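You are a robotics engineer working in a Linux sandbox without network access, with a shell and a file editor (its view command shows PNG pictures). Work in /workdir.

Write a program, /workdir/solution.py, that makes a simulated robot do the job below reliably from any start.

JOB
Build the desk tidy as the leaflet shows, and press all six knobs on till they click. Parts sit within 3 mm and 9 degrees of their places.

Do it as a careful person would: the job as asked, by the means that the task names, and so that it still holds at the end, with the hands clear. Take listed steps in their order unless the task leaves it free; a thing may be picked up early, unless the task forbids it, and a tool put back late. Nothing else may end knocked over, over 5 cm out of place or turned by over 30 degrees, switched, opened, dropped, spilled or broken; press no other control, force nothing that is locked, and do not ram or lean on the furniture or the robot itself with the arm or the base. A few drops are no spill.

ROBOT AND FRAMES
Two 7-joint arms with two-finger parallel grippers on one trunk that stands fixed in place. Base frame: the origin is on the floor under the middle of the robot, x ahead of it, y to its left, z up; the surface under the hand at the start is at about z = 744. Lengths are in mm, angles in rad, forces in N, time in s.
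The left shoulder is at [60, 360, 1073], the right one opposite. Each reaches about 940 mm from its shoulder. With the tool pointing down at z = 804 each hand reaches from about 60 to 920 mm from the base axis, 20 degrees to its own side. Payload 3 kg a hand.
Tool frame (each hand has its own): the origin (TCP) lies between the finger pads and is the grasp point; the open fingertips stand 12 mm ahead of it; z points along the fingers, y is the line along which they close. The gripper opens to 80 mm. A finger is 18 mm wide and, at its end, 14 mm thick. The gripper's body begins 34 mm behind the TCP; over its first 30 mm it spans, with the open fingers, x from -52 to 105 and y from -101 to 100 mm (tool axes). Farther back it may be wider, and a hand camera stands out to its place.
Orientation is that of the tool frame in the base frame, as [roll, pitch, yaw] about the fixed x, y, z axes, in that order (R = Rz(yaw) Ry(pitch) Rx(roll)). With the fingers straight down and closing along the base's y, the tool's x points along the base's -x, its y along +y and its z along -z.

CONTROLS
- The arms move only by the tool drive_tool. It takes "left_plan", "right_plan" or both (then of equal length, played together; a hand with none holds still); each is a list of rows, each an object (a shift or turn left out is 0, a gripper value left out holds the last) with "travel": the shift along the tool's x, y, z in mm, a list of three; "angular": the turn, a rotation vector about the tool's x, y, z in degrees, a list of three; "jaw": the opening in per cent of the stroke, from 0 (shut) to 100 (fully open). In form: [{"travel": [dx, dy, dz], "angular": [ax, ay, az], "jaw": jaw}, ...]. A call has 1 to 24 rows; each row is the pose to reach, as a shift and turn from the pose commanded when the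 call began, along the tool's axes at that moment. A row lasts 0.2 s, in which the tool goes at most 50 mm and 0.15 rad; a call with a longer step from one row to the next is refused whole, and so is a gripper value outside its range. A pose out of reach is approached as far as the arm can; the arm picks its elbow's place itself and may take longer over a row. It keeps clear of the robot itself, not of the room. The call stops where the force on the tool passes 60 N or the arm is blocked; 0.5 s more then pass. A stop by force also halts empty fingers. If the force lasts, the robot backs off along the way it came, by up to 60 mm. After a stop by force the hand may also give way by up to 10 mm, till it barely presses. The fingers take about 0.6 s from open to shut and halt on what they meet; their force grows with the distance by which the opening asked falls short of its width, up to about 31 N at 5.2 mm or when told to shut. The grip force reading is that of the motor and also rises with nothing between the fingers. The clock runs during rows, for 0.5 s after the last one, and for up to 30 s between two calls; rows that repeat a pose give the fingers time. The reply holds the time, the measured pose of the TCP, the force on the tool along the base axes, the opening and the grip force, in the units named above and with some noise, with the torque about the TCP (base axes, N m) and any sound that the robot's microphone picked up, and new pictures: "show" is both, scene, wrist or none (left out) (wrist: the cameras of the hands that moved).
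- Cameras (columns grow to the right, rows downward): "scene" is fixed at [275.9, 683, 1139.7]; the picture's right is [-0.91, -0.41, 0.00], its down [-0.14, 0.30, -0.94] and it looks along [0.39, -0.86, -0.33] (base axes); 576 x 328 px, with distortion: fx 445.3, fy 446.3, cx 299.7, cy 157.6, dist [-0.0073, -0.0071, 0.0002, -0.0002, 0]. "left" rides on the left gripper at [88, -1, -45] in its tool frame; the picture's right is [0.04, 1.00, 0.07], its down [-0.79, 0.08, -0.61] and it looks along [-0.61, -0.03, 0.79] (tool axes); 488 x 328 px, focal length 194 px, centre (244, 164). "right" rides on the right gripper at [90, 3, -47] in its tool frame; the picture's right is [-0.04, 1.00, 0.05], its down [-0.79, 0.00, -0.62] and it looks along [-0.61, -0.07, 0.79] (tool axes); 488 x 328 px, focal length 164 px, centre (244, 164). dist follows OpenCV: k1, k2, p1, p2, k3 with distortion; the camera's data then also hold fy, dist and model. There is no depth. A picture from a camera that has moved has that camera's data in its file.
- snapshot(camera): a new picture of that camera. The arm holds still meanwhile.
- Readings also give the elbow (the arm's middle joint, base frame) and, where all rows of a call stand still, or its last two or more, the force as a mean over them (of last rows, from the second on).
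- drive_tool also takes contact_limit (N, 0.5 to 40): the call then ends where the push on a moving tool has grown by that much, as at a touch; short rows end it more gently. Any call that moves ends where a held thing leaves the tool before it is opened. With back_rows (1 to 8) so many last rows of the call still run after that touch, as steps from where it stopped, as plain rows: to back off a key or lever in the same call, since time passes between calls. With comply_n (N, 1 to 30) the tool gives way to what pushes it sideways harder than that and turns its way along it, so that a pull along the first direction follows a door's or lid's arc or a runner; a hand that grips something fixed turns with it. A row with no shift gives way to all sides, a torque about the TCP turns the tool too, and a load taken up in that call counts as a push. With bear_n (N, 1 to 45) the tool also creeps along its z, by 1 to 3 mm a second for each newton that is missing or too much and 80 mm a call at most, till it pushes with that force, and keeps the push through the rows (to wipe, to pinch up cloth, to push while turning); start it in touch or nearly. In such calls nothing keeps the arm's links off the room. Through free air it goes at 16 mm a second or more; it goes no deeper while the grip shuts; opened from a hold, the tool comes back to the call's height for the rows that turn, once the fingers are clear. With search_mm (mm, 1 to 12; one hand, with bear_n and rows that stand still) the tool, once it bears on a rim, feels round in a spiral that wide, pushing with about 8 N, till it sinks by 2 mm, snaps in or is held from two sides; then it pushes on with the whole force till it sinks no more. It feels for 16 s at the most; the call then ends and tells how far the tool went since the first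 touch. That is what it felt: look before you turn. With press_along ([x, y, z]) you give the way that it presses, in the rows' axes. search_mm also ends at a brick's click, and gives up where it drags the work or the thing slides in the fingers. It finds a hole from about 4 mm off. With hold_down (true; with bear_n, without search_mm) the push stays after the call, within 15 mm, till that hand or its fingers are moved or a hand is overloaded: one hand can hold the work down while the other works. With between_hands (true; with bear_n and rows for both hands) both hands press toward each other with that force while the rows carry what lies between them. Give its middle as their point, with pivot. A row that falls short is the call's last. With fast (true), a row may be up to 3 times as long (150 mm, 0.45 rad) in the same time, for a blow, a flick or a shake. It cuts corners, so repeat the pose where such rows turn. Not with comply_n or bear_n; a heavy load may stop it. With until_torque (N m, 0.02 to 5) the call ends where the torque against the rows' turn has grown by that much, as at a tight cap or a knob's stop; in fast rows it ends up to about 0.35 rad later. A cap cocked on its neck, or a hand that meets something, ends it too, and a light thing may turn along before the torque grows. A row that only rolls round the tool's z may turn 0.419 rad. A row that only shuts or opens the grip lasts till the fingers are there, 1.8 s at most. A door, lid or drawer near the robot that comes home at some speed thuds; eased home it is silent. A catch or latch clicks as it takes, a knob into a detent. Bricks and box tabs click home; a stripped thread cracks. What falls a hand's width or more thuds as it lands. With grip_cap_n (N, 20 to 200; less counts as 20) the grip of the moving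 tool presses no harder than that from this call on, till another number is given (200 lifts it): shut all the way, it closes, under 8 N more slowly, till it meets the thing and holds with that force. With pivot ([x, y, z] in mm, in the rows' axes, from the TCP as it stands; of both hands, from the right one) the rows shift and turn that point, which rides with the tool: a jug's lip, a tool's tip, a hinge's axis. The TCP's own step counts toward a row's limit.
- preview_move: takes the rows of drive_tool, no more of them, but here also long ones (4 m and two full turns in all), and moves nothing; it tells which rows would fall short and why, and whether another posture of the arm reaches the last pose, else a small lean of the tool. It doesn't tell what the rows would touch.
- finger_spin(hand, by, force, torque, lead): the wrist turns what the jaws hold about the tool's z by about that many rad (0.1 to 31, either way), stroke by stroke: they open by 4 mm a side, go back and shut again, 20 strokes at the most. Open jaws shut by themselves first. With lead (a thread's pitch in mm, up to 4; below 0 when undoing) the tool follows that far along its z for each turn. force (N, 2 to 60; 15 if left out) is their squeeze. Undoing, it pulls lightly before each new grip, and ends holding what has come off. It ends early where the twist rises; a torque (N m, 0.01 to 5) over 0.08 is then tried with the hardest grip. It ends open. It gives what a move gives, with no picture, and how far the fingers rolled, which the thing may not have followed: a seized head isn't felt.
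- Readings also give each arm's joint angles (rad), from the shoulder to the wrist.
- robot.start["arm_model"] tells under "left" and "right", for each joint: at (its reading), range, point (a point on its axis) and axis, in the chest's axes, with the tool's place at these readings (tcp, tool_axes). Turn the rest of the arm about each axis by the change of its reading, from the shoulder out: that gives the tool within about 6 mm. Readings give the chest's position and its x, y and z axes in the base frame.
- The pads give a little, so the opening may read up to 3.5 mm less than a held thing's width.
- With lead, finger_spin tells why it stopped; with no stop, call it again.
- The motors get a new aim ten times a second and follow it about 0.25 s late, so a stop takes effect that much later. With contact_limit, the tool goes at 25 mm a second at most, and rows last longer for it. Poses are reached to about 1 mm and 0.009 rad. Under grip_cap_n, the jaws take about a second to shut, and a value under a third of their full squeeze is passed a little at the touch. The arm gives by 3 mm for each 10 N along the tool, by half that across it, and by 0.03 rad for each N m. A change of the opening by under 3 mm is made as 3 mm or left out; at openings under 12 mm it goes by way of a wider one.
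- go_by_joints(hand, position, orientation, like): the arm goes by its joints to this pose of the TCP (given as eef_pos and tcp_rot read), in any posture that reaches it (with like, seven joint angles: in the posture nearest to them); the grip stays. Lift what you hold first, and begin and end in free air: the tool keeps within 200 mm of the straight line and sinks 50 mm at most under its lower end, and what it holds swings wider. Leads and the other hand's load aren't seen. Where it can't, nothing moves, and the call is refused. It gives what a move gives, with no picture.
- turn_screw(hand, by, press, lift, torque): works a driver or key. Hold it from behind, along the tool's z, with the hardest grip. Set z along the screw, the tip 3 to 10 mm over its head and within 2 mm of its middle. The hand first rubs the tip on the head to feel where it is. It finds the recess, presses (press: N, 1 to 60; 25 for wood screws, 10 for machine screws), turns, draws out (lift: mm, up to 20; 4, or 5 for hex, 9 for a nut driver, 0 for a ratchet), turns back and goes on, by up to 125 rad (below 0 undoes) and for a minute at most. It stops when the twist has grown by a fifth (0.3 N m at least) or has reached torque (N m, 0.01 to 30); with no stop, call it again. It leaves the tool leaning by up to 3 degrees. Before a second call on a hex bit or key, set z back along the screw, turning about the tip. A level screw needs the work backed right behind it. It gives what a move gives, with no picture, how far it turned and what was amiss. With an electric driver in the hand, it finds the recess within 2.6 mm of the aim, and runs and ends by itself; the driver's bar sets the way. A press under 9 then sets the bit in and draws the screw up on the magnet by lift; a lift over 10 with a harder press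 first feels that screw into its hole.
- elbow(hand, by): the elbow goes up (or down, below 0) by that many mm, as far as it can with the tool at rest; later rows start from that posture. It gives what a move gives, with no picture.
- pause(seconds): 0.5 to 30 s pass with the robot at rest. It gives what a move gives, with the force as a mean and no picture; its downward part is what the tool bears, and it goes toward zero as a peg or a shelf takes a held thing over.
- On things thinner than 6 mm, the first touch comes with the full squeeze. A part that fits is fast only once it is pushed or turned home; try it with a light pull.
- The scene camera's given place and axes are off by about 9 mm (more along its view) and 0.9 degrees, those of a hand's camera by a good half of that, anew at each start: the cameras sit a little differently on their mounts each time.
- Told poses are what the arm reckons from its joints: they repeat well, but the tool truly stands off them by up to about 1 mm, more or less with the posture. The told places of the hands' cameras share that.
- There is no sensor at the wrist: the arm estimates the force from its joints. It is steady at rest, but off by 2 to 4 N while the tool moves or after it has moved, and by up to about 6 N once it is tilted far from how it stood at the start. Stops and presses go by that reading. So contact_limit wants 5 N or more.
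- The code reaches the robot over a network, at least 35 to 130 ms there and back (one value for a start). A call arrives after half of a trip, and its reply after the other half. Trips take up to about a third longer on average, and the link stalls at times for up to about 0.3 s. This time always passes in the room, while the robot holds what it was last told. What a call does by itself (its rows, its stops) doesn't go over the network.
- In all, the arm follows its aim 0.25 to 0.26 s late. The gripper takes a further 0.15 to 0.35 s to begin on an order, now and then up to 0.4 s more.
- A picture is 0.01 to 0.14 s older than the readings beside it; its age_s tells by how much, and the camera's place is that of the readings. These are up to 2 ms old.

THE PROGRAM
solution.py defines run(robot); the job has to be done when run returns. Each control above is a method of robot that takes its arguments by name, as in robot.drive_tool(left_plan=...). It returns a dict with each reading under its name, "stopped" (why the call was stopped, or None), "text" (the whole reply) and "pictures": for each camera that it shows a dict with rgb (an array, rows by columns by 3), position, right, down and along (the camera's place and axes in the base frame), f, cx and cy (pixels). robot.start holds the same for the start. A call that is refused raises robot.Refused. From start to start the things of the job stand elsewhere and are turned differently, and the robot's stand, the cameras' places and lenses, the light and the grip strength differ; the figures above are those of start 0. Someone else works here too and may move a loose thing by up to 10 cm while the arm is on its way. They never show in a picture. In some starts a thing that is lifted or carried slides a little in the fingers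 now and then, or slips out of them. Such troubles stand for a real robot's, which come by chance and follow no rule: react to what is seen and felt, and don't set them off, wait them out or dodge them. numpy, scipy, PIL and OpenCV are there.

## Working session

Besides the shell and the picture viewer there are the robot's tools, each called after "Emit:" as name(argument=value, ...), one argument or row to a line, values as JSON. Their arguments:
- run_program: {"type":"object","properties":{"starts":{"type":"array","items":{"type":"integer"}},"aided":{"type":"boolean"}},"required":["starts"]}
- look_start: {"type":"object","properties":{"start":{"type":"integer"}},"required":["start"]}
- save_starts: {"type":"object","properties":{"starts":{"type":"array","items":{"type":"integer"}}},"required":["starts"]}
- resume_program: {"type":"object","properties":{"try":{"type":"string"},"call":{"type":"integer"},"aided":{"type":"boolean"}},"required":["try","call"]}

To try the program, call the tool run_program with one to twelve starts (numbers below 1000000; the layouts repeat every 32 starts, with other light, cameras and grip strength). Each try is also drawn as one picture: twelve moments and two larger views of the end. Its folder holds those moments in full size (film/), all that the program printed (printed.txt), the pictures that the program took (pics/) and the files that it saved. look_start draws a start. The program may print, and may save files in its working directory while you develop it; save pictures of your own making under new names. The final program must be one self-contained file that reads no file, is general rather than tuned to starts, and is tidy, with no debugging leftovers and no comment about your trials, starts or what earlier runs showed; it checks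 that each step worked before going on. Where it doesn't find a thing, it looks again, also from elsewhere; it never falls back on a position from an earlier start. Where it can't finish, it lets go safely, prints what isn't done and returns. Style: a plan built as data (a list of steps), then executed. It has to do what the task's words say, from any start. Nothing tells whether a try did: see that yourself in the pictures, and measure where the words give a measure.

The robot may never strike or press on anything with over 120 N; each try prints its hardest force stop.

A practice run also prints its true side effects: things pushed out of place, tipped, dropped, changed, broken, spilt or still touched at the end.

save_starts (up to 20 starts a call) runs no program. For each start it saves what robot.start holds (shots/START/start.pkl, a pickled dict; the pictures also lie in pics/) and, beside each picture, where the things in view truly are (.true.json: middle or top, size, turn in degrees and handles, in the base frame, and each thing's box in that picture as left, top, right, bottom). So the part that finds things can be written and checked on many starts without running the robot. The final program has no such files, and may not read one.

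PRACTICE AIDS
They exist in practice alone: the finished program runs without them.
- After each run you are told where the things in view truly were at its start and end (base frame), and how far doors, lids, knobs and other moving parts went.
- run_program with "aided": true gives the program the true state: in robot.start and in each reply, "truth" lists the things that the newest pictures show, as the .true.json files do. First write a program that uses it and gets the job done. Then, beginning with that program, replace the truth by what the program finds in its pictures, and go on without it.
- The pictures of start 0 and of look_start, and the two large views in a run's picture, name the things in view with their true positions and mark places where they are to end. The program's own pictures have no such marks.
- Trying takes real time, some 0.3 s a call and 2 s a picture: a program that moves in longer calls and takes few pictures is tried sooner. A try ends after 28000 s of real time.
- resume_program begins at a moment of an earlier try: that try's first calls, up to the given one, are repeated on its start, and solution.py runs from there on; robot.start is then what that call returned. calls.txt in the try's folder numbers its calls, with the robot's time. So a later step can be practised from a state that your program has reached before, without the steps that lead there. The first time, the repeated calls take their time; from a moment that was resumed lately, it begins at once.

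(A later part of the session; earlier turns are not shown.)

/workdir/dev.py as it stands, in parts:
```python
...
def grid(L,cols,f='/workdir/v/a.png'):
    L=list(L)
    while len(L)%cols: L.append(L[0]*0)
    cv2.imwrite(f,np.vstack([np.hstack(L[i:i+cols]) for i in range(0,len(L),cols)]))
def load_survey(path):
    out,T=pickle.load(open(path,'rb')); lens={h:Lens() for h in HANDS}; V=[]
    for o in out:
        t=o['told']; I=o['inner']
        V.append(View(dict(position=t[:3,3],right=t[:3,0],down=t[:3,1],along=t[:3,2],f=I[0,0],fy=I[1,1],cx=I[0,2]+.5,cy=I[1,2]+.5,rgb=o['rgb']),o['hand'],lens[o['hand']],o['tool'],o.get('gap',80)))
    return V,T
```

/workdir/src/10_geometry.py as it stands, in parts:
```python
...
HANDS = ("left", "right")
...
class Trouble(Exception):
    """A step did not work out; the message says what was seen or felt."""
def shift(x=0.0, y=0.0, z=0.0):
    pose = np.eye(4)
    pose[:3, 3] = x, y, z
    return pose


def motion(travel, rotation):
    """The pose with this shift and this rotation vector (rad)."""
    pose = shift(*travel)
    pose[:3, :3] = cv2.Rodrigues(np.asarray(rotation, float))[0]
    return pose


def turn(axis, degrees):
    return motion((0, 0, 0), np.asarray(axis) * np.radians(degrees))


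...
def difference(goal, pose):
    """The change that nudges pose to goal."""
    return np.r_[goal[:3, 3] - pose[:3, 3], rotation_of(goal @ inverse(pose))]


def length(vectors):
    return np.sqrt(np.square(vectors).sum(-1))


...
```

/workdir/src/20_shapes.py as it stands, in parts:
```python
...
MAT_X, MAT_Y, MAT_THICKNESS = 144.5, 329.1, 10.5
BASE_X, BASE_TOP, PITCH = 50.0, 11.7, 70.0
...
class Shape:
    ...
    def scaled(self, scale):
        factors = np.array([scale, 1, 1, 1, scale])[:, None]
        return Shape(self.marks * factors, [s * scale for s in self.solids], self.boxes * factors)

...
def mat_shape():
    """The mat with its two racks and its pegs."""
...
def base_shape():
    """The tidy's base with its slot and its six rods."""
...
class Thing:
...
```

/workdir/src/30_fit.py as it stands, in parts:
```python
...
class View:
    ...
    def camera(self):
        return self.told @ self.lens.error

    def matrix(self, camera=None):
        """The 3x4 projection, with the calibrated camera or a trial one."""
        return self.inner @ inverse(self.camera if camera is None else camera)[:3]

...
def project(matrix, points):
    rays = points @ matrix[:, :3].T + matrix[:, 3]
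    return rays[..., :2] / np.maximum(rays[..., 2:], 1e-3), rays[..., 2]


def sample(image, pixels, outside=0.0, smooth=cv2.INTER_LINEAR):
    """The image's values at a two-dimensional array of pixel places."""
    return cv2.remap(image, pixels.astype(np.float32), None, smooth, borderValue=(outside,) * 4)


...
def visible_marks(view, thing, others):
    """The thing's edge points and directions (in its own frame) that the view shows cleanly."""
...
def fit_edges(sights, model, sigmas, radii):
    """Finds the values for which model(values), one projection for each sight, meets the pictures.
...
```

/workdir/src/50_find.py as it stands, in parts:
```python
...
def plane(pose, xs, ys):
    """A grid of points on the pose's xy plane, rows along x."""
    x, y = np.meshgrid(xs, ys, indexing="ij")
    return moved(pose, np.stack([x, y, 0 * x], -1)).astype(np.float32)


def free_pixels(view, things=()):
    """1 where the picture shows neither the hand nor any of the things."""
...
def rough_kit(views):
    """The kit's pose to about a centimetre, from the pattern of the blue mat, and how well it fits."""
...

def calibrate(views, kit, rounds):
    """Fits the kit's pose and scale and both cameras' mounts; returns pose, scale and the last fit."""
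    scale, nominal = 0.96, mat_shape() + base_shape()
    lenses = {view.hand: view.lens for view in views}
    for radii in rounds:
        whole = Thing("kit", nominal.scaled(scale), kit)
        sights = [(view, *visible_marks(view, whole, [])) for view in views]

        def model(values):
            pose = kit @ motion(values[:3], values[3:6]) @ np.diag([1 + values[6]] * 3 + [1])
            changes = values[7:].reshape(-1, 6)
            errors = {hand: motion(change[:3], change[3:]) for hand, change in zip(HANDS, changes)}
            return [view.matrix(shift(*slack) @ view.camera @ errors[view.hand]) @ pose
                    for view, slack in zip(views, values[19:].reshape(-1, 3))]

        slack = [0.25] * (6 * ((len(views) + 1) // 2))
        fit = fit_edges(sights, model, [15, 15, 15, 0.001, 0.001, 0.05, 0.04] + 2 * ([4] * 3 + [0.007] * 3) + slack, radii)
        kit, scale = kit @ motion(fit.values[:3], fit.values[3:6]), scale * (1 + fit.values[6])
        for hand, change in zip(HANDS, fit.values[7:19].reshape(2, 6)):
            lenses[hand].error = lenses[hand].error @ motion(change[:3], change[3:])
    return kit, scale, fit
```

Emit:
run_program(
  starts=[128,129,130,131,132,138,141,147,154,155,157,158],
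  aided=true,
)

```text
start 128: the program ran to its end; ended at 102 s after 68 calls; force stops 0; side effects: none; picture: runs/008_start128/film.png
truly, at the start (base frame, mm): grooved post middle [594.0, -81.0, 791.0], turned -87.0 degrees; grooved post middle [594.0, 38.0, 791.0], turned -84.0 degrees; grooved post middle [835.0, 16.0, 791.0], turned 171.0 degrees; grooved post middle [538.0, -378.0, 781.0], turned 52.0 degrees; grooved post middle [586.0, -150.0, 791.0], turned 108.0 degrees; grooved post middle [847.0, -315.0, 754.0], turned -100.0 degrees; teal tidy panel middle [703.0, 113.0, 792.0], turned -100.0 degrees; teal tidy panel middle [695.0, -246.0, 792.0], turned 80.0 degrees; yellow tidy panel middle [648.0, 123.0, 791.0], turned 80.0 degrees; yellow tidy panel middle [751.0, -256.0, 791.0], turned 80.0 degrees; orange tidy panel middle [813.0, 94.0, 786.0], turned 80.0 degrees; purple divider middle [758.0, 103.0, 785.0], turned -100.0 degrees; pink tidy panel middle [640.0, -236.0, 778.0], turned -100.0 degrees; pink tidy panel middle [585.0, -226.0, 778.0], turned -100.0 degrees; raspberry knob middle [517.0, -158.0, 752.0], turned 169.0 degrees; raspberry knob middle [709.0, 259.0, 752.0], turned -152.0 degrees
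truly, at the end (base frame, mm): grooved post middle [594.0, -81.0, 791.0], turned -87.0 degrees; grooved post middle [594.0, 38.0, 791.0], turned -84.0 degrees; grooved post middle [835.0, 16.0, 791.0], turned 171.0 degrees; grooved post middle [538.0, -378.0, 781.0], turned 52.0 degrees; grooved post middle [586.0, -150.0, 791.0], turned 108.0 degrees; grooved post middle [847.0, -315.0, 754.0], turned -100.0 degrees; teal tidy panel middle [703.0, 113.0, 792.0], turned -100.0 degrees; teal tidy panel middle [695.0, -246.0, 792.0], turned 80.0 degrees; yellow tidy panel middle [648.0, 123.0, 791.0], turned 80.0 degrees; yellow tidy panel middle [751.0, -256.0, 791.0], turned 80.0 degrees; orange tidy panel middle [813.0, 94.0, 786.0], turned 80.0 degrees; purple divider middle [758.0, 103.0, 785.0], turned -100.0 degrees; pink tidy panel middle [640.0, -236.0, 778.0], turned -100.0 degrees; pink tidy panel middle [585.0, -226.0, 778.0], turned -100.0 degrees; raspberry knob middle [517.0, -158.0, 752.0], turned 169.0 degrees; raspberry knob middle [709.0, 259.0, 752.0], turned -152.0 degrees

start 129: the program ran to its end; ended at 101 s after 68 calls; force stops 0; side effects: none; picture: runs/008_start129/film.png
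truly, at the start (base frame, mm): grooved post middle [439.0, 46.0, 782.0], turned 79.0 degrees; grooved post middle [465.0, 269.0, 791.0], turned -8.0 degrees; grooved post middle [667.0, 286.0, 791.0], turned -120.0 degrees; grooved post middle [564.0, -299.0, 791.0], turned 102.0 degrees; grooved post middle [428.0, -153.0, 755.0], turned -81.0 degrees; grooved post middle [743.0, -256.0, 791.0], turned -101.0 degrees; teal tidy panel middle [550.0, 169.0, 793.0], turned 96.0 degrees; teal tidy panel middle [587.0, -186.0, 793.0], turned -84.0 degrees; yellow tidy panel middle [606.0, 175.0, 792.0], turned -84.0 degrees; yellow tidy panel middle [662.0, 181.0, 792.0], turned -84.0 degrees; orange tidy panel middle [531.0, -192.0, 786.0], turned -84.0 degrees; purple divider middle [643.0, -180.0, 785.0], turned -84.0 degrees; pink tidy panel middle [494.0, 163.0, 778.0], turned -84.0 degrees; pink tidy panel middle [699.0, -174.0, 778.0], turned 96.0 degrees; raspberry knob middle [435.0, 1.0, 752.0], turned 54.0 degrees; raspberry knob middle [415.0, 113.0, 752.0], turned 55.0 degrees
truly, at the end (base frame, mm): grooved post middle [439.0, 46.0, 782.0], turned 79.0 degrees; grooved post middle [465.0, 269.0, 791.0], turned -8.0 degrees; grooved post middle [667.0, 286.0, 791.0], turned -120.0 degrees; grooved post middle [564.0, -299.0, 791.0], turned 102.0 degrees; grooved post middle [428.0, -153.0, 755.0], turned -81.0 degrees; grooved post middle [743.0, -256.0, 791.0], turned -101.0 degrees; teal tidy panel middle [550.0, 169.0, 793.0], turned 96.0 degrees; teal tidy panel middle [587.0, -186.0, 793.0], turned -84.0 degrees; yellow tidy panel middle [606.0, 175.0, 792.0], turned -84.0 degrees; yellow tidy panel middle [662.0, 181.0, 792.0], turned -84.0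 degrees; orange tidy panel middle [531.0, -192.0, 786.0], turned -84.0 degrees; purple divider middle [643.0, -180.0, 785.0], turned -84.0 degrees; pink tidy panel middle [494.0, 163.0, 778.0], turned -84.0 degrees; pink tidy panel middle [699.0, -174.0, 778.0], turned 96.0 degrees; raspberry knob middle [435.0, 1.0, 752.0], turned 54.0 degrees; raspberry knob middle [415.0, 113.0, 752.0], turned 55.0 degrees

start 130: the program ran to its end; ended at 102 s after 68 calls; force stops 0; side effects: none; picture: runs/008_start130/film.png
truly, at the start (base frame, mm): grooved post middle [698.0, 498.0, 776.0], turned 53.0 degrees; grooved post middle [501.0, 371.0, 776.0], turned 50.0 degrees; grooved post middle [815.0, 372.0, 776.0], turned 147.0 degrees; grooved post middle [573.0, -170.0, 786.0], turned -156.0 degrees; grooved post middle [709.0, -195.0, 776.0], turned -162.0 degrees; grooved post middle [858.0, 185.0, 749.0], turned 106.0 degrees; teal tidy panel middle [632.0, 312.0, 788.0], turned -85.0 degrees; teal tidy panel middle [719.0, -46.0, 788.0], turned -85.0 degrees; yellow tidy panel middle [689.0, 317.0, 787.0], turned 95.0 degrees; yellow tidy panel middle [776.0, -42.0, 787.0], turned 95.0 degrees; orange tidy panel middle [575.0, 308.0, 781.0], turned 95.0 degrees; purple divider middle [747.0, 322.0, 780.0], turned 95.0 degrees; pink tidy panel middle [662.0, -51.0, 773.0], turned 95.0 degrees; pink tidy panel middle [604.0, -56.0, 773.0], turned -85.0 degrees; raspberry knob middle [509.0, 203.0, 746.0], turned 30.0 degrees; raspberry knob middle [573.0, -44.0, 756.0], turned 56.0 degrees
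truly, at the end (base frame, mm): grooved post middle [698.0, 498.0, 776.0], turned 53.0 degrees; grooved post middle [501.0, 371.0, 776.0], turned 50.0 degrees; grooved post middle [815.0, 372.0, 776.0], turned 147.0 degrees; grooved post middle [573.0, -170.0, 786.0], turned -156.0 degrees; grooved post middle [709.0, -195.0, 776.0], turned -162.0 degrees; grooved post middle [858.0, 185.0, 749.0], turned 106.0 degrees; teal tidy panel middle [632.0, 312.0, 788.0], turned -85.0 degrees; teal tidy panel middle [719.0, -46.0, 788.0], turned -85.0 degrees; yellow tidy panel middle [689.0, 317.0, 787.0], turned 95.0 degrees; yellow tidy panel middle [776.0, -42.0, 787.0], turned 95.0 degrees; orange tidy panel middle [575.0, 308.0, 781.0], turned 95.0 degrees; purple divider middle [747.0, 322.0, 780.0], turned 95.0 degrees; pink tidy panel middle [662.0, -51.0, 773.0], turned 95.0 degrees; pink tidy panel middle [604.0, -56.0, 773.0], turned -85.0 degrees; raspberry knob middle [509.0, 203.0, 746.0], turned 30.0 degrees; raspberry knob middle [573.0, -44.0, 756.0], turned 56.0 degrees

start 131: the program ran to its end; ended at 100 s after 66 calls; force stops 0; side effects: none; picture: runs/008_start131/film.png
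truly, at the start (base frame, mm): grooved post middle [493.0, 103.0, 781.0], turned 29.0 degrees; grooved post middle [665.0, 269.0, 771.0], turned -178.0 degrees; grooved post middle [774.0, 32.0, 771.0], turned -74.0 degrees; grooved post middle [560.0, -361.0, 781.0], turned 32.0 degrees; grooved post middle [426.0, -392.0, 771.0], turned 147.0 degrees; grooved post middle [630.0, -470.0, 743.0], turned 16.0 degrees; teal tidy panel middle [653.0, 103.0, 782.0], turned 77.0 degrees; teal tidy panel middle [518.0, -237.0, 782.0], turned 77.0 degrees; yellow tidy panel middle [463.0, -224.0, 781.0], turned 77.0 degrees; yellow tidy panel middle [542.0, 128.0, 781.0], turned -103.0 degrees; orange tidy panel middle [574.0, -249.0, 775.0], turned -103.0 degrees; purple divider middle [709.0, 91.0, 774.0], turned -103.0 degrees; pink tidy panel middle [630.0, -262.0, 768.0], turned 77.0 degrees; pink tidy panel middle [597.0, 116.0, 768.0], turned -103.0 degrees; raspberry knob middle [446.0, -93.0, 751.0], turned -135.0 degrees; raspberry knob middle [561.0, 238.0, 751.0], turned -135.0 degrees
truly, at the end (base frame, mm): grooved post middle [493.0, 103.0, 781.0], turned 29.0 degrees; grooved post middle [665.0, 269.0, 771.0], turned -178.0 degrees; grooved post middle [774.0, 32.0, 771.0], turned -74.0 degrees; grooved post middle [560.0, -361.0, 781.0], turned 32.0 degrees; grooved post middle [426.0, -392.0, 771.0], turned 147.0 degrees; grooved post middle [630.0, -470.0, 743.0], turned 16.0 degrees; teal tidy panel middle [653.0, 103.0, 782.0], turned 77.0 degrees; teal tidy panel middle [518.0, -237.0, 782.0], turned 77.0 degrees; yellow tidy panel middle [463.0, -224.0, 781.0], turned 77.0 degrees; yellow tidy panel middle [542.0, 128.0, 781.0], turned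 -103.0 degrees; orange tidy panel middle [574.0, -249.0, 775.0], turned -103.0 degrees; purple divider middle [709.0, 91.0, 774.0], turned -103.0 degrees; pink tidy panel middle [630.0, -262.0, 768.0], turned 77.0 degrees; pink tidy panel middle [597.0, 116.0, 768.0], turned -103.0 degrees; raspberry knob middle [446.0, -93.0, 751.0], turned -135.0 degrees; raspberry knob middle [561.0, 238.0, 751.0], turned -135.0 degrees

start 132: the program ran to its end; ended at 100 s after 66 calls; force stops 0; side effects: none; picture: runs/008_start132/film.png
truly, at the start (base frame, mm): grooved post middle [536.0, 301.0, 791.0], turned 19.0 degrees; grooved post middle [481.0, 325.0, 791.0], turned 73.0 degrees; grooved post middle [718.0, 6.0, 760.0], turned 56.0 degrees; grooved post middle [359.0, -126.0, 781.0], turned -87.0 degrees; grooved post middle [503.0, -335.0, 781.0], turned -176.0 degrees; grooved post middle [601.0, -288.0, 791.0], turned 90.0 degrees; teal tidy panel middle [647.0, 177.0, 792.0], turned 83.0 degrees; teal tidy panel middle [543.0, -182.0, 792.0], turned 83.0 degrees; yellow tidy panel middle [531.0, 192.0, 791.0], turned 83.0 degrees; yellow tidy panel middle [427.0, -167.0, 791.0], turned -97.0 degrees; orange tidy panel middle [601.0, -189.0, 785.0], turned -97.0 degrees; purple divider middle [589.0, 185.0, 784.0], turned -97.0 degrees; pink tidy panel middle [485.0, -175.0, 777.0], turned -97.0 degrees; pink tidy panel middle [473.0, 199.0, 777.0], turned 83.0 degrees; raspberry knob middle [406.0, 31.0, 760.0], turned -15.0 degrees; raspberry knob middle [357.0, -207.0, 754.0], turned -95.0 degrees
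truly, at the end (base frame, mm): grooved post middle [536.0, 301.0, 791.0], turned 19.0 degrees; grooved post middle [481.0, 325.0, 791.0], turned 73.0 degrees; grooved post middle [718.0, 6.0, 760.0], turned 56.0 degrees; grooved post middle [359.0, -126.0, 781.0], turned -87.0 degrees; grooved post middle [503.0, -335.0, 781.0], turned -176.0 degrees; grooved post middle [601.0, -288.0, 791.0], turned 90.0 degrees; teal tidy panel middle [647.0, 177.0, 792.0], turned 83.0 degrees; teal tidy panel middle [543.0, -182.0, 792.0], turned 83.0 degrees; yellow tidy panel middle [531.0, 192.0, 791.0], turned 83.0 degrees; yellow tidy panel middle [427.0, -167.0, 791.0], turned -97.0 degrees; orange tidy panel middle [601.0, -189.0, 785.0], turned -97.0 degrees; purple divider middle [589.0, 185.0, 784.0], turned -97.0 degrees; pink tidy panel middle [485.0, -175.0, 777.0], turned -97.0 degrees; pink tidy panel middle [473.0, 199.0, 777.0], turned 83.0 degrees; raspberry knob middle [406.0, 31.0, 760.0], turned -15.0 degrees; raspberry knob middle [357.0, -207.0, 754.0], turned -95.0 degrees

start 138: the program ran to its end; ended at 100 s after 68 calls; force stops 0; side effects: none; picture: runs/008_start138/film.png
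truly, at the start (base frame, mm): grooved post middle [517.0, 508.0, 755.0], turned -162.0 degrees; grooved post middle [591.0, 526.0, 755.0], turned 54.0 degrees; grooved post middle [709.0, 451.0, 793.0], turned 81.0 degrees; grooved post middle [508.0, 100.0, 783.0], turned 26.0 degrees; grooved post middle [691.0, -147.0, 793.0], turned 87.0 degrees; grooved post middle [830.0, -146.0, 793.0], turned 118.0 degrees; teal tidy panel middle [663.0, -41.0, 794.0], turned -80.0 degrees; teal tidy panel middle [720.0, -31.0, 794.0], turned 100.0 degrees; yellow tidy panel middle [603.0, 320.0, 793.0], turned 100.0 degrees; yellow tidy panel middle [606.0, -50.0, 793.0], turned 100.0 degrees; orange tidy panel middle [546.0, 311.0, 788.0], turned 100.0 degrees; purple divider middle [777.0, -22.0, 787.0], turned 100.0 degrees; pink tidy panel middle [660.0, 330.0, 780.0], turned -80.0 degrees; pink tidy panel middle [717.0, 340.0, 780.0], turned 100.0 degrees; raspberry knob middle [495.0, 182.0, 753.0], turned -17.0 degrees; raspberry knob middle [528.0, -17.0, 753.0], turned 68.0 degrees
truly, at the end (base frame, mm): grooved post middle [517.0, 508.0, 755.0], turned -162.0 degrees; grooved post middle [591.0, 526.0, 755.0], turned 54.0 degrees; grooved post middle [709.0, 451.0, 793.0], turned 81.0 degrees; grooved post middle [508.0, 100.0, 783.0], turned 26.0 degrees; grooved post middle [691.0, -147.0, 793.0], turned 87.0 degrees; grooved post middle [830.0, -146.0, 793.0], turned 118.0 degrees; teal tidy panel middle [663.0, -41.0, 794.0], turned -80.0 degrees; teal tidy panel middle [720.0, -31.0, 794.0], turned 100.0 degrees; yellow tidy panel middle [603.0, 320.0, 793.0], turned 100.0 degrees; yellow tidy panel middle [606.0, -50.0, 793.0], turned 100.0 degrees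; orange tidy panel middle [546.0, 311.0, 788.0], turned 100.0 degrees; purple divider middle [777.0, -22.0, 787.0], turned 100.0 degrees; pink tidy panel middle [660.0, 330.0, 780.0], turned -80.0 degrees; pink tidy panel middle [717.0, 340.0, 780.0], turned 100.0 degrees; raspberry knob middle [495.0, 182.0, 753.0], turned -17.0 degrees; raspberry knob middle [528.0, -17.0, 753.0], turned 68.0 degrees

start 141: the program ran to its end; ended at 99 s after 68 calls; force stops 0; side effects: none; picture: runs/008_start141/film.png
truly, at the start (base frame, mm): grooved post middle [474.0, 290.0, 797.0], turned 118.0 degrees; grooved post middle [440.0, 157.0, 787.0], turned 99.0 degrees; grooved post middle [795.0, 277.0, 760.0], turned 87.0 degrees; grooved post middle [505.0, -146.0, 797.0], turned 10.0 degrees; grooved post middle [510.0, -201.0, 797.0], turned -116.0 degrees; grooved post middle [710.0, -283.0, 787.0], turned -38.0 degrees; teal tidy panel middle [567.0, 214.0, 798.0], turned -85.0 degrees; teal tidy panel middle [653.0, -139.0, 798.0], turned 95.0 degrees; yellow tidy panel middle [511.0, 210.0, 797.0], turned 95.0 degrees; yellow tidy panel middle [710.0, -134.0, 797.0], turned 95.0 degrees; orange tidy panel middle [680.0, 224.0, 791.0], turned 95.0 degrees; purple divider middle [540.0, -148.0, 791.0], turned 95.0 degrees; pink tidy panel middle [597.0, -144.0, 784.0], turned 95.0 degrees; pink tidy panel middle [624.0, 219.0, 784.0], turned -85.0 degrees; raspberry knob middle [458.0, 357.0, 757.0], turned -19.0 degrees; raspberry knob middle [485.0, 69.0, 767.0], turned 153.0 degrees
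truly, at the end (base frame, mm): grooved post middle [474.0, 290.0, 797.0], turned 118.0 degrees; grooved post middle [440.0, 157.0, 787.0], turned 99.0 degrees; grooved post middle [795.0, 277.0, 760.0], turned 87.0 degrees; grooved post middle [505.0, -146.0, 797.0], turned 10.0 degrees; grooved post middle [510.0, -201.0, 797.0], turned -116.0 degrees; grooved post middle [710.0, -283.0, 787.0], turned -38.0 degrees; teal tidy panel middle [567.0, 214.0, 798.0], turned -85.0 degrees; teal tidy panel middle [653.0, -139.0, 798.0], turned 95.0 degrees; yellow tidy panel middle [511.0, 210.0, 797.0], turned 95.0 degrees; yellow tidy panel middle [710.0, -134.0, 797.0], turned 95.0 degrees; orange tidy panel middle [680.0, 224.0, 791.0], turned 95.0 degrees; purple divider middle [540.0, -148.0, 791.0], turned 95.0 degrees; pink tidy panel middle [597.0, -144.0, 784.0], turned 95.0 degrees; pink tidy panel middle [624.0, 219.0, 784.0], turned -85.0 degrees; raspberry knob middle [458.0, 357.0, 757.0], turned -19.0 degrees; raspberry knob middle [485.0, 69.0, 767.0], turned 153.0 degrees

start 147: the program ran to its end; ended at 101 s after 68 calls; force stops 0; side effects: none; picture: runs/008_start147/film.png
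truly, at the start (base frame, mm): grooved post middle [603.0, 276.0, 781.0], turned 78.0 degrees; grooved post middle [521.0, 352.0, 770.0], turned 72.0 degrees; grooved post middle [767.0, -21.0, 770.0], turned 108.0 degrees; grooved post middle [433.0, -315.0, 781.0], turned -143.0 degrees; grooved post middle [454.0, -285.0, 781.0], turned -42.0 degrees; grooved post middle [665.0, -411.0, 742.0], turned 167.0 degrees; teal tidy panel middle [597.0, 185.0, 782.0], turned -96.0 degrees; teal tidy panel middle [538.0, 192.0, 782.0], turned -96.0 degrees; yellow tidy panel middle [716.0, 173.0, 781.0], turned -96.0 degrees; yellow tidy panel middle [616.0, -198.0, 781.0], turned -96.0 degrees; orange tidy panel middle [657.0, 179.0, 775.0], turned 84.0 degrees; purple divider middle [497.0, -185.0, 774.0], turned -96.0 degrees; pink tidy panel middle [676.0, -204.0, 767.0], turned -96.0 degrees; pink tidy panel middle [557.0, -191.0, 767.0], turned 84.0 degrees; raspberry knob middle [435.0, -78.0, 739.0], turned 131.0 degrees; raspberry knob middle [625.0, 348.0, 739.0], turned 11.0 degrees
truly, at the end (base frame, mm): grooved post middle [603.0, 276.0, 781.0], turned 78.0 degrees; grooved post middle [521.0, 352.0, 770.0], turned 72.0 degrees; grooved post middle [767.0, -21.0, 770.0], turned 108.0 degrees; grooved post middle [433.0, -315.0, 781.0], turned -143.0 degrees; grooved post middle [454.0, -285.0, 781.0], turned -42.0 degrees; grooved post middle [665.0, -411.0, 742.0], turned 167.0 degrees; teal tidy panel middle [597.0, 185.0, 782.0], turned -96.0 degrees; teal tidy panel middle [538.0, 192.0, 782.0], turned -96.0 degrees; yellow tidy panel middle [716.0, 173.0, 781.0], turned -96.0 degrees; yellow tidy panel middle [616.0, -198.0, 781.0], turned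 -96.0 degrees; orange tidy panel middle [657.0, 179.0, 775.0], turned 84.0 degrees; purple divider middle [497.0, -185.0, 774.0], turned -96.0 degrees; pink tidy panel middle [676.0, -204.0, 767.0], turned -96.0 degrees; pink tidy panel middle [557.0, -191.0, 767.0], turned 84.0 degrees; raspberry knob middle [435.0, -78.0, 739.0], turned 131.0 degrees; raspberry knob middle [625.0, 348.0, 739.0], turned 11.0 degrees

start 154: the program ran to its end; ended at 106 s after 68 calls; force stops 0; side effects: none; picture: runs/008_start154/film.png
truly, at the start (base frame, mm): grooved post middle [667.0, 357.0, 777.0], turned 177.0 degrees; grooved post middle [465.0, 95.0, 777.0], turned -3.0 degrees; grooved post middle [813.0, 140.0, 752.0], turned -96.0 degrees; grooved post middle [539.0, -292.0, 787.0], turned 143.0 degrees; grooved post middle [481.0, -53.0, 787.0], turned -109.0 degrees; grooved post middle [716.0, -221.0, 787.0], turned 146.0 degrees; teal tidy panel middle [725.0, 196.0, 788.0], turned 84.0 degrees; teal tidy panel middle [570.0, -164.0, 788.0], turned -96.0 degrees; yellow tidy panel middle [548.0, 214.0, 787.0], turned -96.0 degrees; yellow tidy panel middle [511.0, -158.0, 787.0], turned -96.0 degrees; orange tidy panel middle [629.0, -170.0, 781.0], turned -96.0 degrees; purple divider middle [688.0, -176.0, 780.0], turned 84.0 degrees; pink tidy panel middle [607.0, 208.0, 773.0], turned 84.0 degrees; pink tidy panel middle [666.0, 202.0, 773.0], turned 84.0 degrees; raspberry knob middle [582.0, 47.0, 756.0], turned 132.0 degrees; raspberry knob middle [518.0, 225.0, 756.0], turned -26.0 degrees
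truly, at the end (base frame, mm): grooved post middle [667.0, 357.0, 777.0], turned 177.0 degrees; grooved post middle [465.0, 95.0, 777.0], turned -3.0 degrees; grooved post middle [813.0, 140.0, 752.0], turned -96.0 degrees; grooved post middle [539.0, -292.0, 787.0], turned 143.0 degrees; grooved post middle [481.0, -53.0, 787.0], turned -109.0 degrees; grooved post middle [716.0, -221.0, 787.0], turned 146.0 degrees; teal tidy panel middle [725.0, 196.0, 788.0], turned 84.0 degrees; teal tidy panel middle [570.0, -164.0, 788.0], turned -96.0 degrees; yellow tidy panel middle [548.0, 214.0, 787.0], turned -96.0 degrees; yellow tidy panel middle [511.0, -158.0, 787.0], turned -96.0 degrees; orange tidy panel middle [629.0, -170.0, 781.0], turned -96.0 degrees; purple divider middle [688.0, -176.0, 780.0], turned 84.0 degrees; pink tidy panel middle [607.0, 208.0, 773.0], turned 84.0 degrees; pink tidy panel middle [666.0, 202.0, 773.0], turned 84.0 degrees; raspberry knob middle [582.0, 47.0, 756.0], turned 132.0 degrees; raspberry knob middle [518.0, 225.0, 756.0], turned -26.0 degrees

start 155: the program ran to its end; ended at 105 s after 68 calls; force stops 0; side effects: none; picture: runs/008_start155/film.png
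truly, at the start (base frame, mm): grooved post middle [626.0, -13.0, 780.0], turned 158.0 degrees; grooved post middle [515.0, 105.0, 770.0], turned -169.0 degrees; grooved post middle [839.0, -48.0, 770.0], turned 4.0 degrees; grooved post middle [519.0, -267.0, 770.0], turned 112.0 degrees; grooved post middle [561.0, -329.0, 780.0], turned -133.0 degrees; grooved post middle [778.0, -282.0, 780.0], turned -75.0 degrees; teal tidy panel middle [655.0, -211.0, 781.0], turned -88.0 degrees; teal tidy panel middle [596.0, -213.0, 781.0], turned -88.0 degrees; yellow tidy panel middle [583.0, 159.0, 780.0], turned -88.0 degrees; yellow tidy panel middle [759.0, 165.0, 780.0], turned -88.0 degrees; orange tidy panel middle [642.0, 161.0, 775.0], turned 92.0 degrees; purple divider middle [701.0, 163.0, 774.0], turned 92.0 degrees; pink tidy panel middle [772.0, -207.0, 767.0], turned 92.0 degrees; pink tidy panel middle [713.0, -209.0, 767.0], turned 92.0 degrees; raspberry knob middle [642.0, 282.0, 750.0], turned -52.0 degrees; raspberry knob middle [602.0, 208.0, 750.0], turned -148.0 degrees
truly, at the end (base frame, mm): grooved post middle [626.0, -13.0, 780.0], turned 158.0 degrees; grooved post middle [515.0, 105.0, 770.0], turned -169.0 degrees; grooved post middle [839.0, -48.0, 770.0], turned 4.0 degrees; grooved post middle [519.0, -267.0, 770.0], turned 112.0 degrees; grooved post middle [561.0, -329.0, 780.0], turned -133.0 degrees; grooved post middle [778.0, -282.0, 780.0], turned -75.0 degrees; teal tidy panel middle [655.0, -211.0, 781.0], turned -88.0 degrees; teal tidy panel middle [596.0, -213.0, 781.0], turned -88.0 degrees; yellow tidy panel middle [583.0, 159.0, 780.0], turned -88.0 degrees; yellow tidy panel middle [759.0, 165.0, 780.0], turned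 -88.0 degrees; orange tidy panel middle [642.0, 161.0, 775.0], turned 92.0 degrees; purple divider middle [701.0, 163.0, 774.0], turned 92.0 degrees; pink tidy panel middle [772.0, -207.0, 767.0], turned 92.0 degrees; pink tidy panel middle [713.0, -209.0, 767.0], turned 92.0 degrees; raspberry knob middle [642.0, 282.0, 750.0], turned -52.0 degrees; raspberry knob middle [602.0, 208.0, 750.0], turned -148.0 degrees

start 157: the program ran to its end; ended at 101 s after 68 calls; force stops 0; side effects: none; picture: runs/008_start157/film.png
truly, at the start (base frame, mm): grooved post middle [438.0, -66.0, 789.0], turned 52.0 degrees; grooved post middle [417.0, 291.0, 780.0], turned -121.0 degrees; grooved post middle [676.0, 191.0, 789.0], turned 33.0 degrees; grooved post middle [372.0, -357.0, 780.0], turned -92.0 degrees; grooved post middle [557.0, -407.0, 780.0], turned -166.0 degrees; grooved post middle [685.0, -191.0, 753.0], turned 178.0 degrees; teal tidy panel middle [478.0, -215.0, 790.0], turned -96.0 degrees; teal tidy panel middle [534.0, -220.0, 790.0], turned 84.0 degrees; yellow tidy panel middle [458.0, 142.0, 790.0], turned -96.0 degrees; yellow tidy panel middle [513.0, 137.0, 790.0], turned -96.0 degrees; orange tidy panel middle [589.0, -226.0, 784.0], turned 84.0 degrees; purple divider middle [624.0, 126.0, 783.0], turned -96.0 degrees; pink tidy panel middle [423.0, -209.0, 777.0], turned 84.0 degrees; pink tidy panel middle [569.0, 131.0, 777.0], turned 84.0 degrees; raspberry knob middle [395.0, 125.0, 755.0], turned 27.0 degrees; raspberry knob middle [377.0, -255.0, 760.0], turned 53.0 degrees
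truly, at the end (base frame, mm): grooved post middle [438.0, -66.0, 789.0], turned 52.0 degrees; grooved post middle [417.0, 291.0, 780.0], turned -121.0 degrees; grooved post middle [676.0, 191.0, 789.0], turned 33.0 degrees; grooved post middle [372.0, -357.0, 780.0], turned -92.0 degrees; grooved post middle [557.0, -407.0, 780.0], turned -166.0 degrees; grooved post middle [685.0, -191.0, 753.0], turned 178.0 degrees; teal tidy panel middle [478.0, -215.0, 790.0], turned -96.0 degrees; teal tidy panel middle [534.0, -220.0, 790.0], turned 84.0 degrees; yellow tidy panel middle [458.0, 142.0, 790.0], turned -96.0 degrees; yellow tidy panel middle [513.0, 137.0, 790.0], turned -96.0 degrees; orange tidy panel middle [589.0, -226.0, 784.0], turned 84.0 degrees; purple divider middle [624.0, 126.0, 783.0], turned -96.0 degrees; pink tidy panel middle [423.0, -209.0, 777.0], turned 84.0 degrees; pink tidy panel middle [569.0, 131.0, 777.0], turned 84.0 degrees; raspberry knob middle [395.0, 125.0, 755.0], turned 27.0 degrees; raspberry knob middle [377.0, -255.0, 760.0], turned 53.0 degrees

start 158: the program ran to its end; ended at 100 s after 68 calls; force stops 0; side effects: none; picture: runs/008_start158/film.png
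truly, at the start (base frame, mm): grooved post middle [454.0, 185.0, 755.0], turned 1.0 degrees; grooved post middle [588.0, 363.0, 781.0], turned -113.0 degrees; grooved post middle [776.0, 230.0, 781.0], turned -85.0 degrees; grooved post middle [527.0, -126.0, 791.0], turned -113.0 degrees; grooved post middle [565.0, -71.0, 791.0], turned 44.0 degrees; grooved post middle [766.0, 38.0, 791.0], turned 73.0 degrees; teal tidy panel middle [595.0, 216.0, 792.0], turned 96.0 degrees; teal tidy panel middle [685.0, -128.0, 792.0], turned 96.0 degrees; yellow tidy panel middle [705.0, 227.0, 791.0], turned 96.0 degrees; yellow tidy panel middle [650.0, 221.0, 791.0], turned 96.0 degrees; orange tidy panel middle [540.0, 210.0, 786.0], turned -84.0 degrees; purple divider middle [630.0, -134.0, 785.0], turned 96.0 degrees; pink tidy panel middle [575.0, -139.0, 778.0], turned 96.0 degrees; pink tidy panel middle [740.0, -123.0, 778.0], turned -84.0 degrees; raspberry knob middle [679.0, -76.0, 762.0], turned 158.0 degrees; raspberry knob middle [677.0, 160.0, 762.0], turned 146.0 degrees
truly, at the end (base frame, mm): grooved post middle [454.0, 185.0, 755.0], turned 1.0 degrees; grooved post middle [588.0, 363.0, 781.0], turned -113.0 degrees; grooved post middle [776.0, 230.0, 781.0], turned -85.0 degrees; grooved post middle [527.0, -126.0, 791.0], turned -113.0 degrees; grooved post middle [565.0, -71.0, 791.0], turned 44.0 degrees; grooved post middle [766.0, 38.0, 791.0], turned 73.0 degrees; teal tidy panel middle [595.0, 216.0, 792.0], turned 96.0 degrees; teal tidy panel middle [685.0, -128.0, 792.0], turned 96.0 degrees; yellow tidy panel middle [705.0, 227.0, 791.0], turned 96.0 degrees; yellow tidy panel middle [650.0, 221.0, 791.0], turned 96.0 degrees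; orange tidy panel middle [540.0, 210.0, 786.0], turned -84.0 degrees; purple divider middle [630.0, -134.0, 785.0], turned 96.0 degrees; pink tidy panel middle [575.0, -139.0, 778.0], turned 96.0 degrees; pink tidy panel middle [740.0, -123.0, 778.0], turned -84.0 degrees; raspberry knob middle [679.0, -76.0, 762.0], turned 158.0 degrees; raspberry knob middle [677.0, 160.0, 762.0], turned 146.0 degrees
```

```bash
cd /workdir && grep -h -v " None " runs/008*/printed.txt | grep -i "skip\|left\|right" | cut -c1-250 | head; cat > cal_all.py <<'E'
from dev import *
import os
os.makedirs('cal',exist_ok=True)
for f in sorted(glob.glob('runs/*/survey.pkl')):
    n=int(f.split('start')[1].split('/')[0])
    if os.path.exists(f'cal/{n}.pkl'): continue
    V,T=load_survey(f); K0,sc=rough_kit(V[:4])
    K,s,fit=calibrate(V,K0,[(10,8,6),(5,4,3),(2,1.5,1.5)])
    pickle.dump((f,K,s,{v.hand:v.lens.error for v in V}),open(f'cal/{n}.pkl','wb'))
    print(n,n%32,K[:3,3],difference(K,K0)[[0,1,2,5]],round(s,3),round(float(fit.agreement),2),fit.values[19:].std().round(2),K[:2,2]*1e3)
E
python cal_all.py; cat >> dev.py <<'E'
def case(n):
    f,K,s,E=pickle.load(open(f'/workdir/cal/{n}.pkl','rb')); V,T=load_survey(f)
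    for v in V: v.lens.error=E[v.hand]
    return V,K,s,T
CASES=sorted(int(f.split('/')[-1][:-4]) for f in glob.glob('/workdir/cal/*.pkl'))
E
```

```text
skip Posture(wrist=array([ 506.99707521, -171.8713826 , 1096.5       ]), forearm=array([ 0.57570155,  0.24229675, -0.78093534]), stretch=np.float64(485.5419775192687), swivel=np.float64(0.0), bend=np.float64(38.65370536433719), roll=np.float64(106.32
skip Posture(wrist=array([ 476.62529677, -116.15795916, 1096.5       ]), forearm=array([ 0.53694113,  0.31426038, -0.78290142]), stretch=np.float64(483.3092475719128), swivel=np.float64(0.0), bend=np.float64(38.473000217694974), roll=np.float64(106.3
105 9 [613.23 101.27 754.45] [-1.77 -8.73 -0.05 -0.01] 0.944 0.92 0.17 [ 0.9  -0.72]
127 31 [ 705.56 -110.59  744.26] [  5.56   9.41 -10.24   0.01] 0.934 0.91 0.36 [ 1.63 -0.64]
128 0 [698.72 -66.01 753.96] [-1.28 -6.01 -0.54  0.01] 0.934 0.92 0.19 [0.95 0.25]
129 1 [597.38  -5.9  754.46] [ 2.38  4.1  -0.04 -0.  ] 0.94 0.91 0.18 [-2.11  0.73]
130 2 [675.16 132.84 748.8 ] [ 5.16 -2.16 -5.7   0.  ] 0.96 0.9 0.26 [1.06 0.49]
131 3 [586.42 -66.74 743.51] [  1.42  -1.74 -10.99   0.01] 0.952 0.92 0.21 [-2.45  0.88]
132 4 [536.95   4.49 751.93] [-3.05  4.49 -2.57 -0.02] 0.975 0.92 0.18 [-1.03  0.61]
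138 10 [661.38 144.43 755.15] [ 1.38 -0.57  0.65  0.01] 0.964 0.93 0.12 [-0.45  0.23]
141 13 [609.83  37.8  759.35] [-5.17 -2.2   4.85  0.  ] 0.946 0.92 0.13 [0.45 0.04]
147 19 [604.45  -4.41 745.46] [ 4.45 -4.41 -9.04 -0.  ] 0.992 0.69 0.54 [-0.79 -0.95]
154 26 [617.33  18.43 747.8 ] [ 7.33 -1.57 -6.7   0.01] 0.986 0.89 0.19 [1.72 1.37]
155 27 [673.25 -21.21 746.24] [ 3.25 -6.21 -8.26  0.01] 0.973 0.59 0.52 [-0.69 -0.47]
157 29 [523.37 -41.58 752.68] [-1.63 -6.58 -1.82  0.01] 0.93 0.91 0.16 [-0.73 -0.18]
158 30 [640.44  43.91 754.73] [ 0.44 -6.09  0.23 -0.01] 0.925 0.91 0.19 [-1.78 -0.56]
```

```bash
cd /workdir && python - <<'E'
p='src/50_find.py'; s=open(p).read()
i=s.index('def calibrate')
s=s[:i]+'''def fit_kit(views, kit, scale, rounds):
    """Fits the kit's pose and scale and both cameras' mounts; returns pose, scale and agreement."""
    nominal = mat_shape() + base_shape()
    lenses = {view.hand: view.lens for view in views}
    sigmas = [15, 15, 15, 0.0005, 0.0005, 0.05, 0.04] + 2 * ([4] * 3 + [0.007] * 3) + [0.25] * 3 * len(views)
    for radii in rounds:
        whole = Thing("kit", nominal.scaled(scale), kit)
        sights = [(view, *visible_marks(view, whole, [])) for view in views]

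        def model(values):
            pose = kit @ motion(values[:3], values[3:6]) @ np.diag([1 + values[6]] * 3 + [1])
            errors = {hand: motion(v[:3], v[3:]) for hand, v in zip(HANDS, values[7:19].reshape(2, 6))}
            return [view.matrix(shift(*slack) @ view.camera @ errors[view.hand]) @ pose
                    for view, slack in zip(views, values[19:].reshape(-1, 3))]

        fit = fit_edges(sights, model, sigmas, radii)
        kit, scale = kit @ motion(fit.values[:3], fit.values[3:6]), scale * (1 + fit.values[6])
        for hand, change in zip(HANDS, fit.values[7:19].reshape(2, 6)):
            lenses[hand].error = lenses[hand].error @ motion(change[:3], change[3:])
    return kit, scale, fit.agreement


def calibrate(views, rough):
    """Fits the kit from first guesses at several heights, till one agrees with the pictures."""
    for height, scale in itertools.product((-4, -12, 4, -18, 10), (0.96, 1.0, 0.92)):
        for view in views:
            view.lens.error = np.eye(4)
        kit, scale, agreement = fit_kit(views, rough @ shift(z=height), scale,
                                        [(10, 8, 6), (6, 4, 3), (3, 2, 2), (1.5, 1.5)])
        if agreement > 0.8:
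            return kit, scale
    raise Trouble("the kit's edges do not fit the pictures")


'''
open(p,'w').write(s)
s=open('cal_all.py').read()
s=s.replace("K,s,fit=calibrate(V,K0,[(10,8,6),(5,4,3),(2,1.5,1.5)])","t=time.time(); K,s=calibrate(V,K0); t=time.time()-t; ag=fit_kit(V,K,s,[(1.5,)])[2]").replace("round(float(fit.agreement),2),fit.values[19:].std().round(2)","round(float(ag),2),round(t,1)")
open('cal_all.py','w').write(s)
E
rm cal/*; python cal_all.py
cat > m8.py <<'E'
from dev import *
L=[]
for n in CASES:
    V,K,s,T=case(n)
    G=[cv2.GaussianBlur(np.log(v.rgb.mean(2)+10),(0,0),1.0) for v in V]; G=[np.where(free_pixels(v)>0,np.clip(g-cv2.GaussianBlur(g,(0,0),4),-.15,.15),0).astype('f4') for g,v in zip(G,V)]
    M=[v.matrix() for v in V]
    def pose(x): return K@shift(x[0],0,-MAT_THICKNESS*s)@turn(Z,x[1])@turn(Y,x[2]-90)
    def cost(x):
        P=plane(pose(x),np.arange(10,200,4),np.arange(-350,350,4)); S=0;Q=0
        for g,m in zip(G,M):
            a=sample(g,project(m.astype('f4'),P)[0]); S=S+a; Q=Q+a*a
        return -(S*S-Q).mean()
    t=time.time()
    yawK=np.degrees(np.arctan2(K[1,0],K[0,0]))
    b=sorted((cost((x,a,35)),x,a) for x in range(150,300,8) for a in np.arange(-24,25,3))
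    from scipy.optimize import minimize
    o=minimize(cost,[*b[0][1:],35],method='Nelder-Mead',options=dict(xatol=.2,fatol=1e-3,initial_simplex=np.array([*b[0][1:],35])+np.r_[np.zeros((1,3)),np.diag([3,1.5,1.5])]))
    print(n,round(s,3),yawK.round(1),o.x,round(o.fun,4),np.round([q[0] for q in b[:40:8]],4),round(time.time()-t,1))
    P=plane(pose(o.x),np.arange(400,-20,-2.5),np.arange(450,-450,-2.5))
    im=np.nanmedian([sample(np.where(free_pixels(v)[...,None]>0,v.rgb,np.nan).astype('f4'),project(m,P)[0],np.nan) for v,m in zip(V,M)],0)
    L.append(np.nan_to_num(im)[...,::-1].astype('u1'))
grid(L,4)
E
python m8.py 2>&1 | grep -v Warn
```

```text
105 9 [613.23 101.28 754.45] [-1.77 -8.72 -0.05 -0.01] 0.944 0.92 1.2 [ 0.89 -0.72]
127 31 [ 705.56 -110.58  744.28] [  5.56   9.42 -10.22   0.01] 0.934 0.91 1.1 [ 1.63 -0.63]
128 0 [698.72 -66.01 753.96] [-1.28 -6.01 -0.54  0.01] 0.934 0.92 1.3 [0.94 0.24]
129 1 [597.39  -5.9  754.46] [ 2.39  4.1  -0.04 -0.  ] 0.94 0.91 1.3 [-2.1   0.73]
130 2 [675.16 132.84 748.79] [ 5.16 -2.16 -5.71  0.  ] 0.96 0.9 1.3 [1.05 0.49]
131 3 [586.42 -66.74 743.51] [  1.42  -1.74 -10.99   0.01] 0.952 0.92 1.3 [-2.45  0.87]
132 4 [536.95   4.49 751.92] [-3.05  4.49 -2.58 -0.02] 0.975 0.91 1.3 [-1.03  0.62]
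138 10 [661.38 144.43 755.16] [ 1.38 -0.57  0.66  0.01] 0.964 0.92 1.3 [-0.44  0.23]
141 13 [609.83  37.8  759.34] [-5.17 -2.2   4.84  0.  ] 0.946 0.92 1.3 [0.45 0.05]
147 19 [606.56  -6.18 741.83] [  6.56  -6.18 -12.67  -0.  ] 0.997 0.92 1.3 [-0.36 -1.22]
154 26 [617.33  18.43 747.79] [ 7.33 -1.57 -6.71  0.01] 0.986 0.89 1.3 [1.71 1.35]
155 27 [678.   -24.04 740.92] [  8.    -9.04 -13.58   0.01] 0.982 0.92 1.3 [-1.55 -0.69]
157 29 [523.37 -41.58 752.68] [-1.63 -6.58 -1.82  0.01] 0.93 0.91 1.3 [-0.72 -0.18]
158 30 [640.44  43.91 754.73] [ 0.44 -6.09  0.23 -0.01] 0.925 0.91 1.3 [-1.76 -0.57]
  im=np.nanmedian([sample(np.where(free_pixels(v)[...,None]>0,v.rgb,np.nan).astype('f4'),project(m,P)[0],np.nan) for v,m in zip(V,M)],0)
105 0.944 14.6 [190.25  -5.01  29.75] -0.4094 [-0.33 -0.23 -0.18 -0.16 -0.15] 2.1
127 0.934 -14.4 [204.16  -9.25  29.74] -0.2546 [-0.22 -0.15 -0.13 -0.11 -0.11] 1.7
128 0.934 -10.2 [167.46   3.51  29.82] -0.4621 [-0.32 -0.2  -0.16 -0.14 -0.13] 1.9
129 0.94 5.9 [196.73   3.07  30.19] -0.4558 [-0.37 -0.2  -0.16 -0.15 -0.13] 2.2
130 0.96 4.8 [227.53  -2.93  31.  ] -0.1436 [-0.12 -0.07 -0.07 -0.06 -0.06] 1.9
131 0.952 -12.7 [202.53  -0.11  30.26] -0.3941 [-0.33 -0.19 -0.15 -0.14 -0.13] 2.0
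132 0.975 -7.2 [205.13   4.81  35.86] -0.2823 [-0.28 -0.16 -0.14 -0.13 -0.12] 2.0
138 0.964 9.5 [226.62   2.06  31.34] -0.3761 [-0.35 -0.22 -0.18 -0.16 -0.14] 2.2
141 0.946 4.7 [212.04   1.69  36.41] -0.258 [-0.24 -0.15 -0.12 -0.1  -0.1 ] 2.1
147 0.997 -6.1 [239.59  -9.99  31.16] -0.259 [-0.2  -0.14 -0.11 -0.1  -0.08] 2.1
154 0.986 -5.7 [217.53   0.21  29.9 ] -0.3194 [-0.27 -0.17 -0.14 -0.12 -0.11] 2.3
155 0.982 2.0 [208.17  -0.58  31.39] -0.4082 [-0.36 -0.21 -0.17 -0.15 -0.14] 2.3
157 0.93 -5.6 [206.1   10.27  32.59] -0.3524 [-0.31 -0.19 -0.17 -0.15 -0.14] 2.2
158 0.925 5.7 [160.93   1.84  30.43] -0.428 [-0.31 -0.18 -0.14 -0.12 -0.11] 2.3
```

View /workdir/v/a.png

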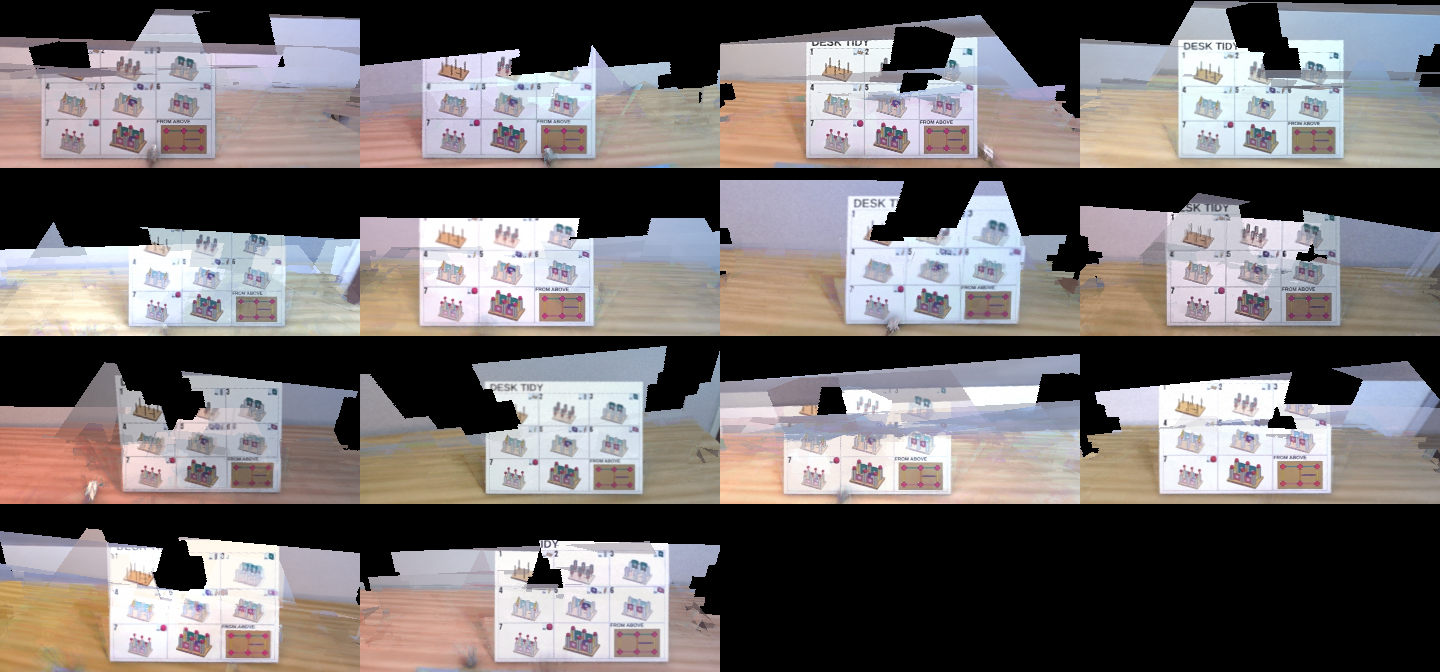

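```bash
cd /workdir; cat > m9.py <<'E'
from dev import *
L=[]
def mosaic(V,G,pose,xs,ys):
    P=plane(pose,xs,ys); S=0;W=0
    for v,(g,w) in zip(V,G):
        px,d=project(v.matrix().astype('f4'),P); r=v.camera[:3,3].astype('f4')-P; dist=length(r)
        ww=sample(w,px)*(r[...,2]/dist)**2*(200/dist)**2
        S=S+ww*sample(g,px); W=W+ww
    return S/(W+.2)
for n in CASES:
    V,K,s,T=case(n)
    G=[]
    for v in V:
        g=np.log(v.rgb.min(2)+10); G.append((g-cv2.GaussianBlur(g,(0,0),15),cv2.blur(cv2.erode(free_pixels(v),np.ones((9,9)),borderValue=0),(9,9))))
    for t in T:
        if 'post' in t['name']:
            c=np.array(t['centre'],float); c[2]+=39.8*s if t['tilt']<10 else 11*s
            m=mosaic(V,G,shift(*c),np.arange(50,-50,-1.),np.arange(50,-50,-1.)); L.append(np.clip(128+m*150,0,255).astype('u1'))
    m=mosaic(V,G,K@shift(50*s,0,BASE_TOP*s),np.arange(100,-100,-2.),np.arange(100,-100,-2.)); L.append(np.clip(128+m*150,0,255).astype('u1'))
grid(L,14)
E
python m9.py
```

```text
(no output)
```

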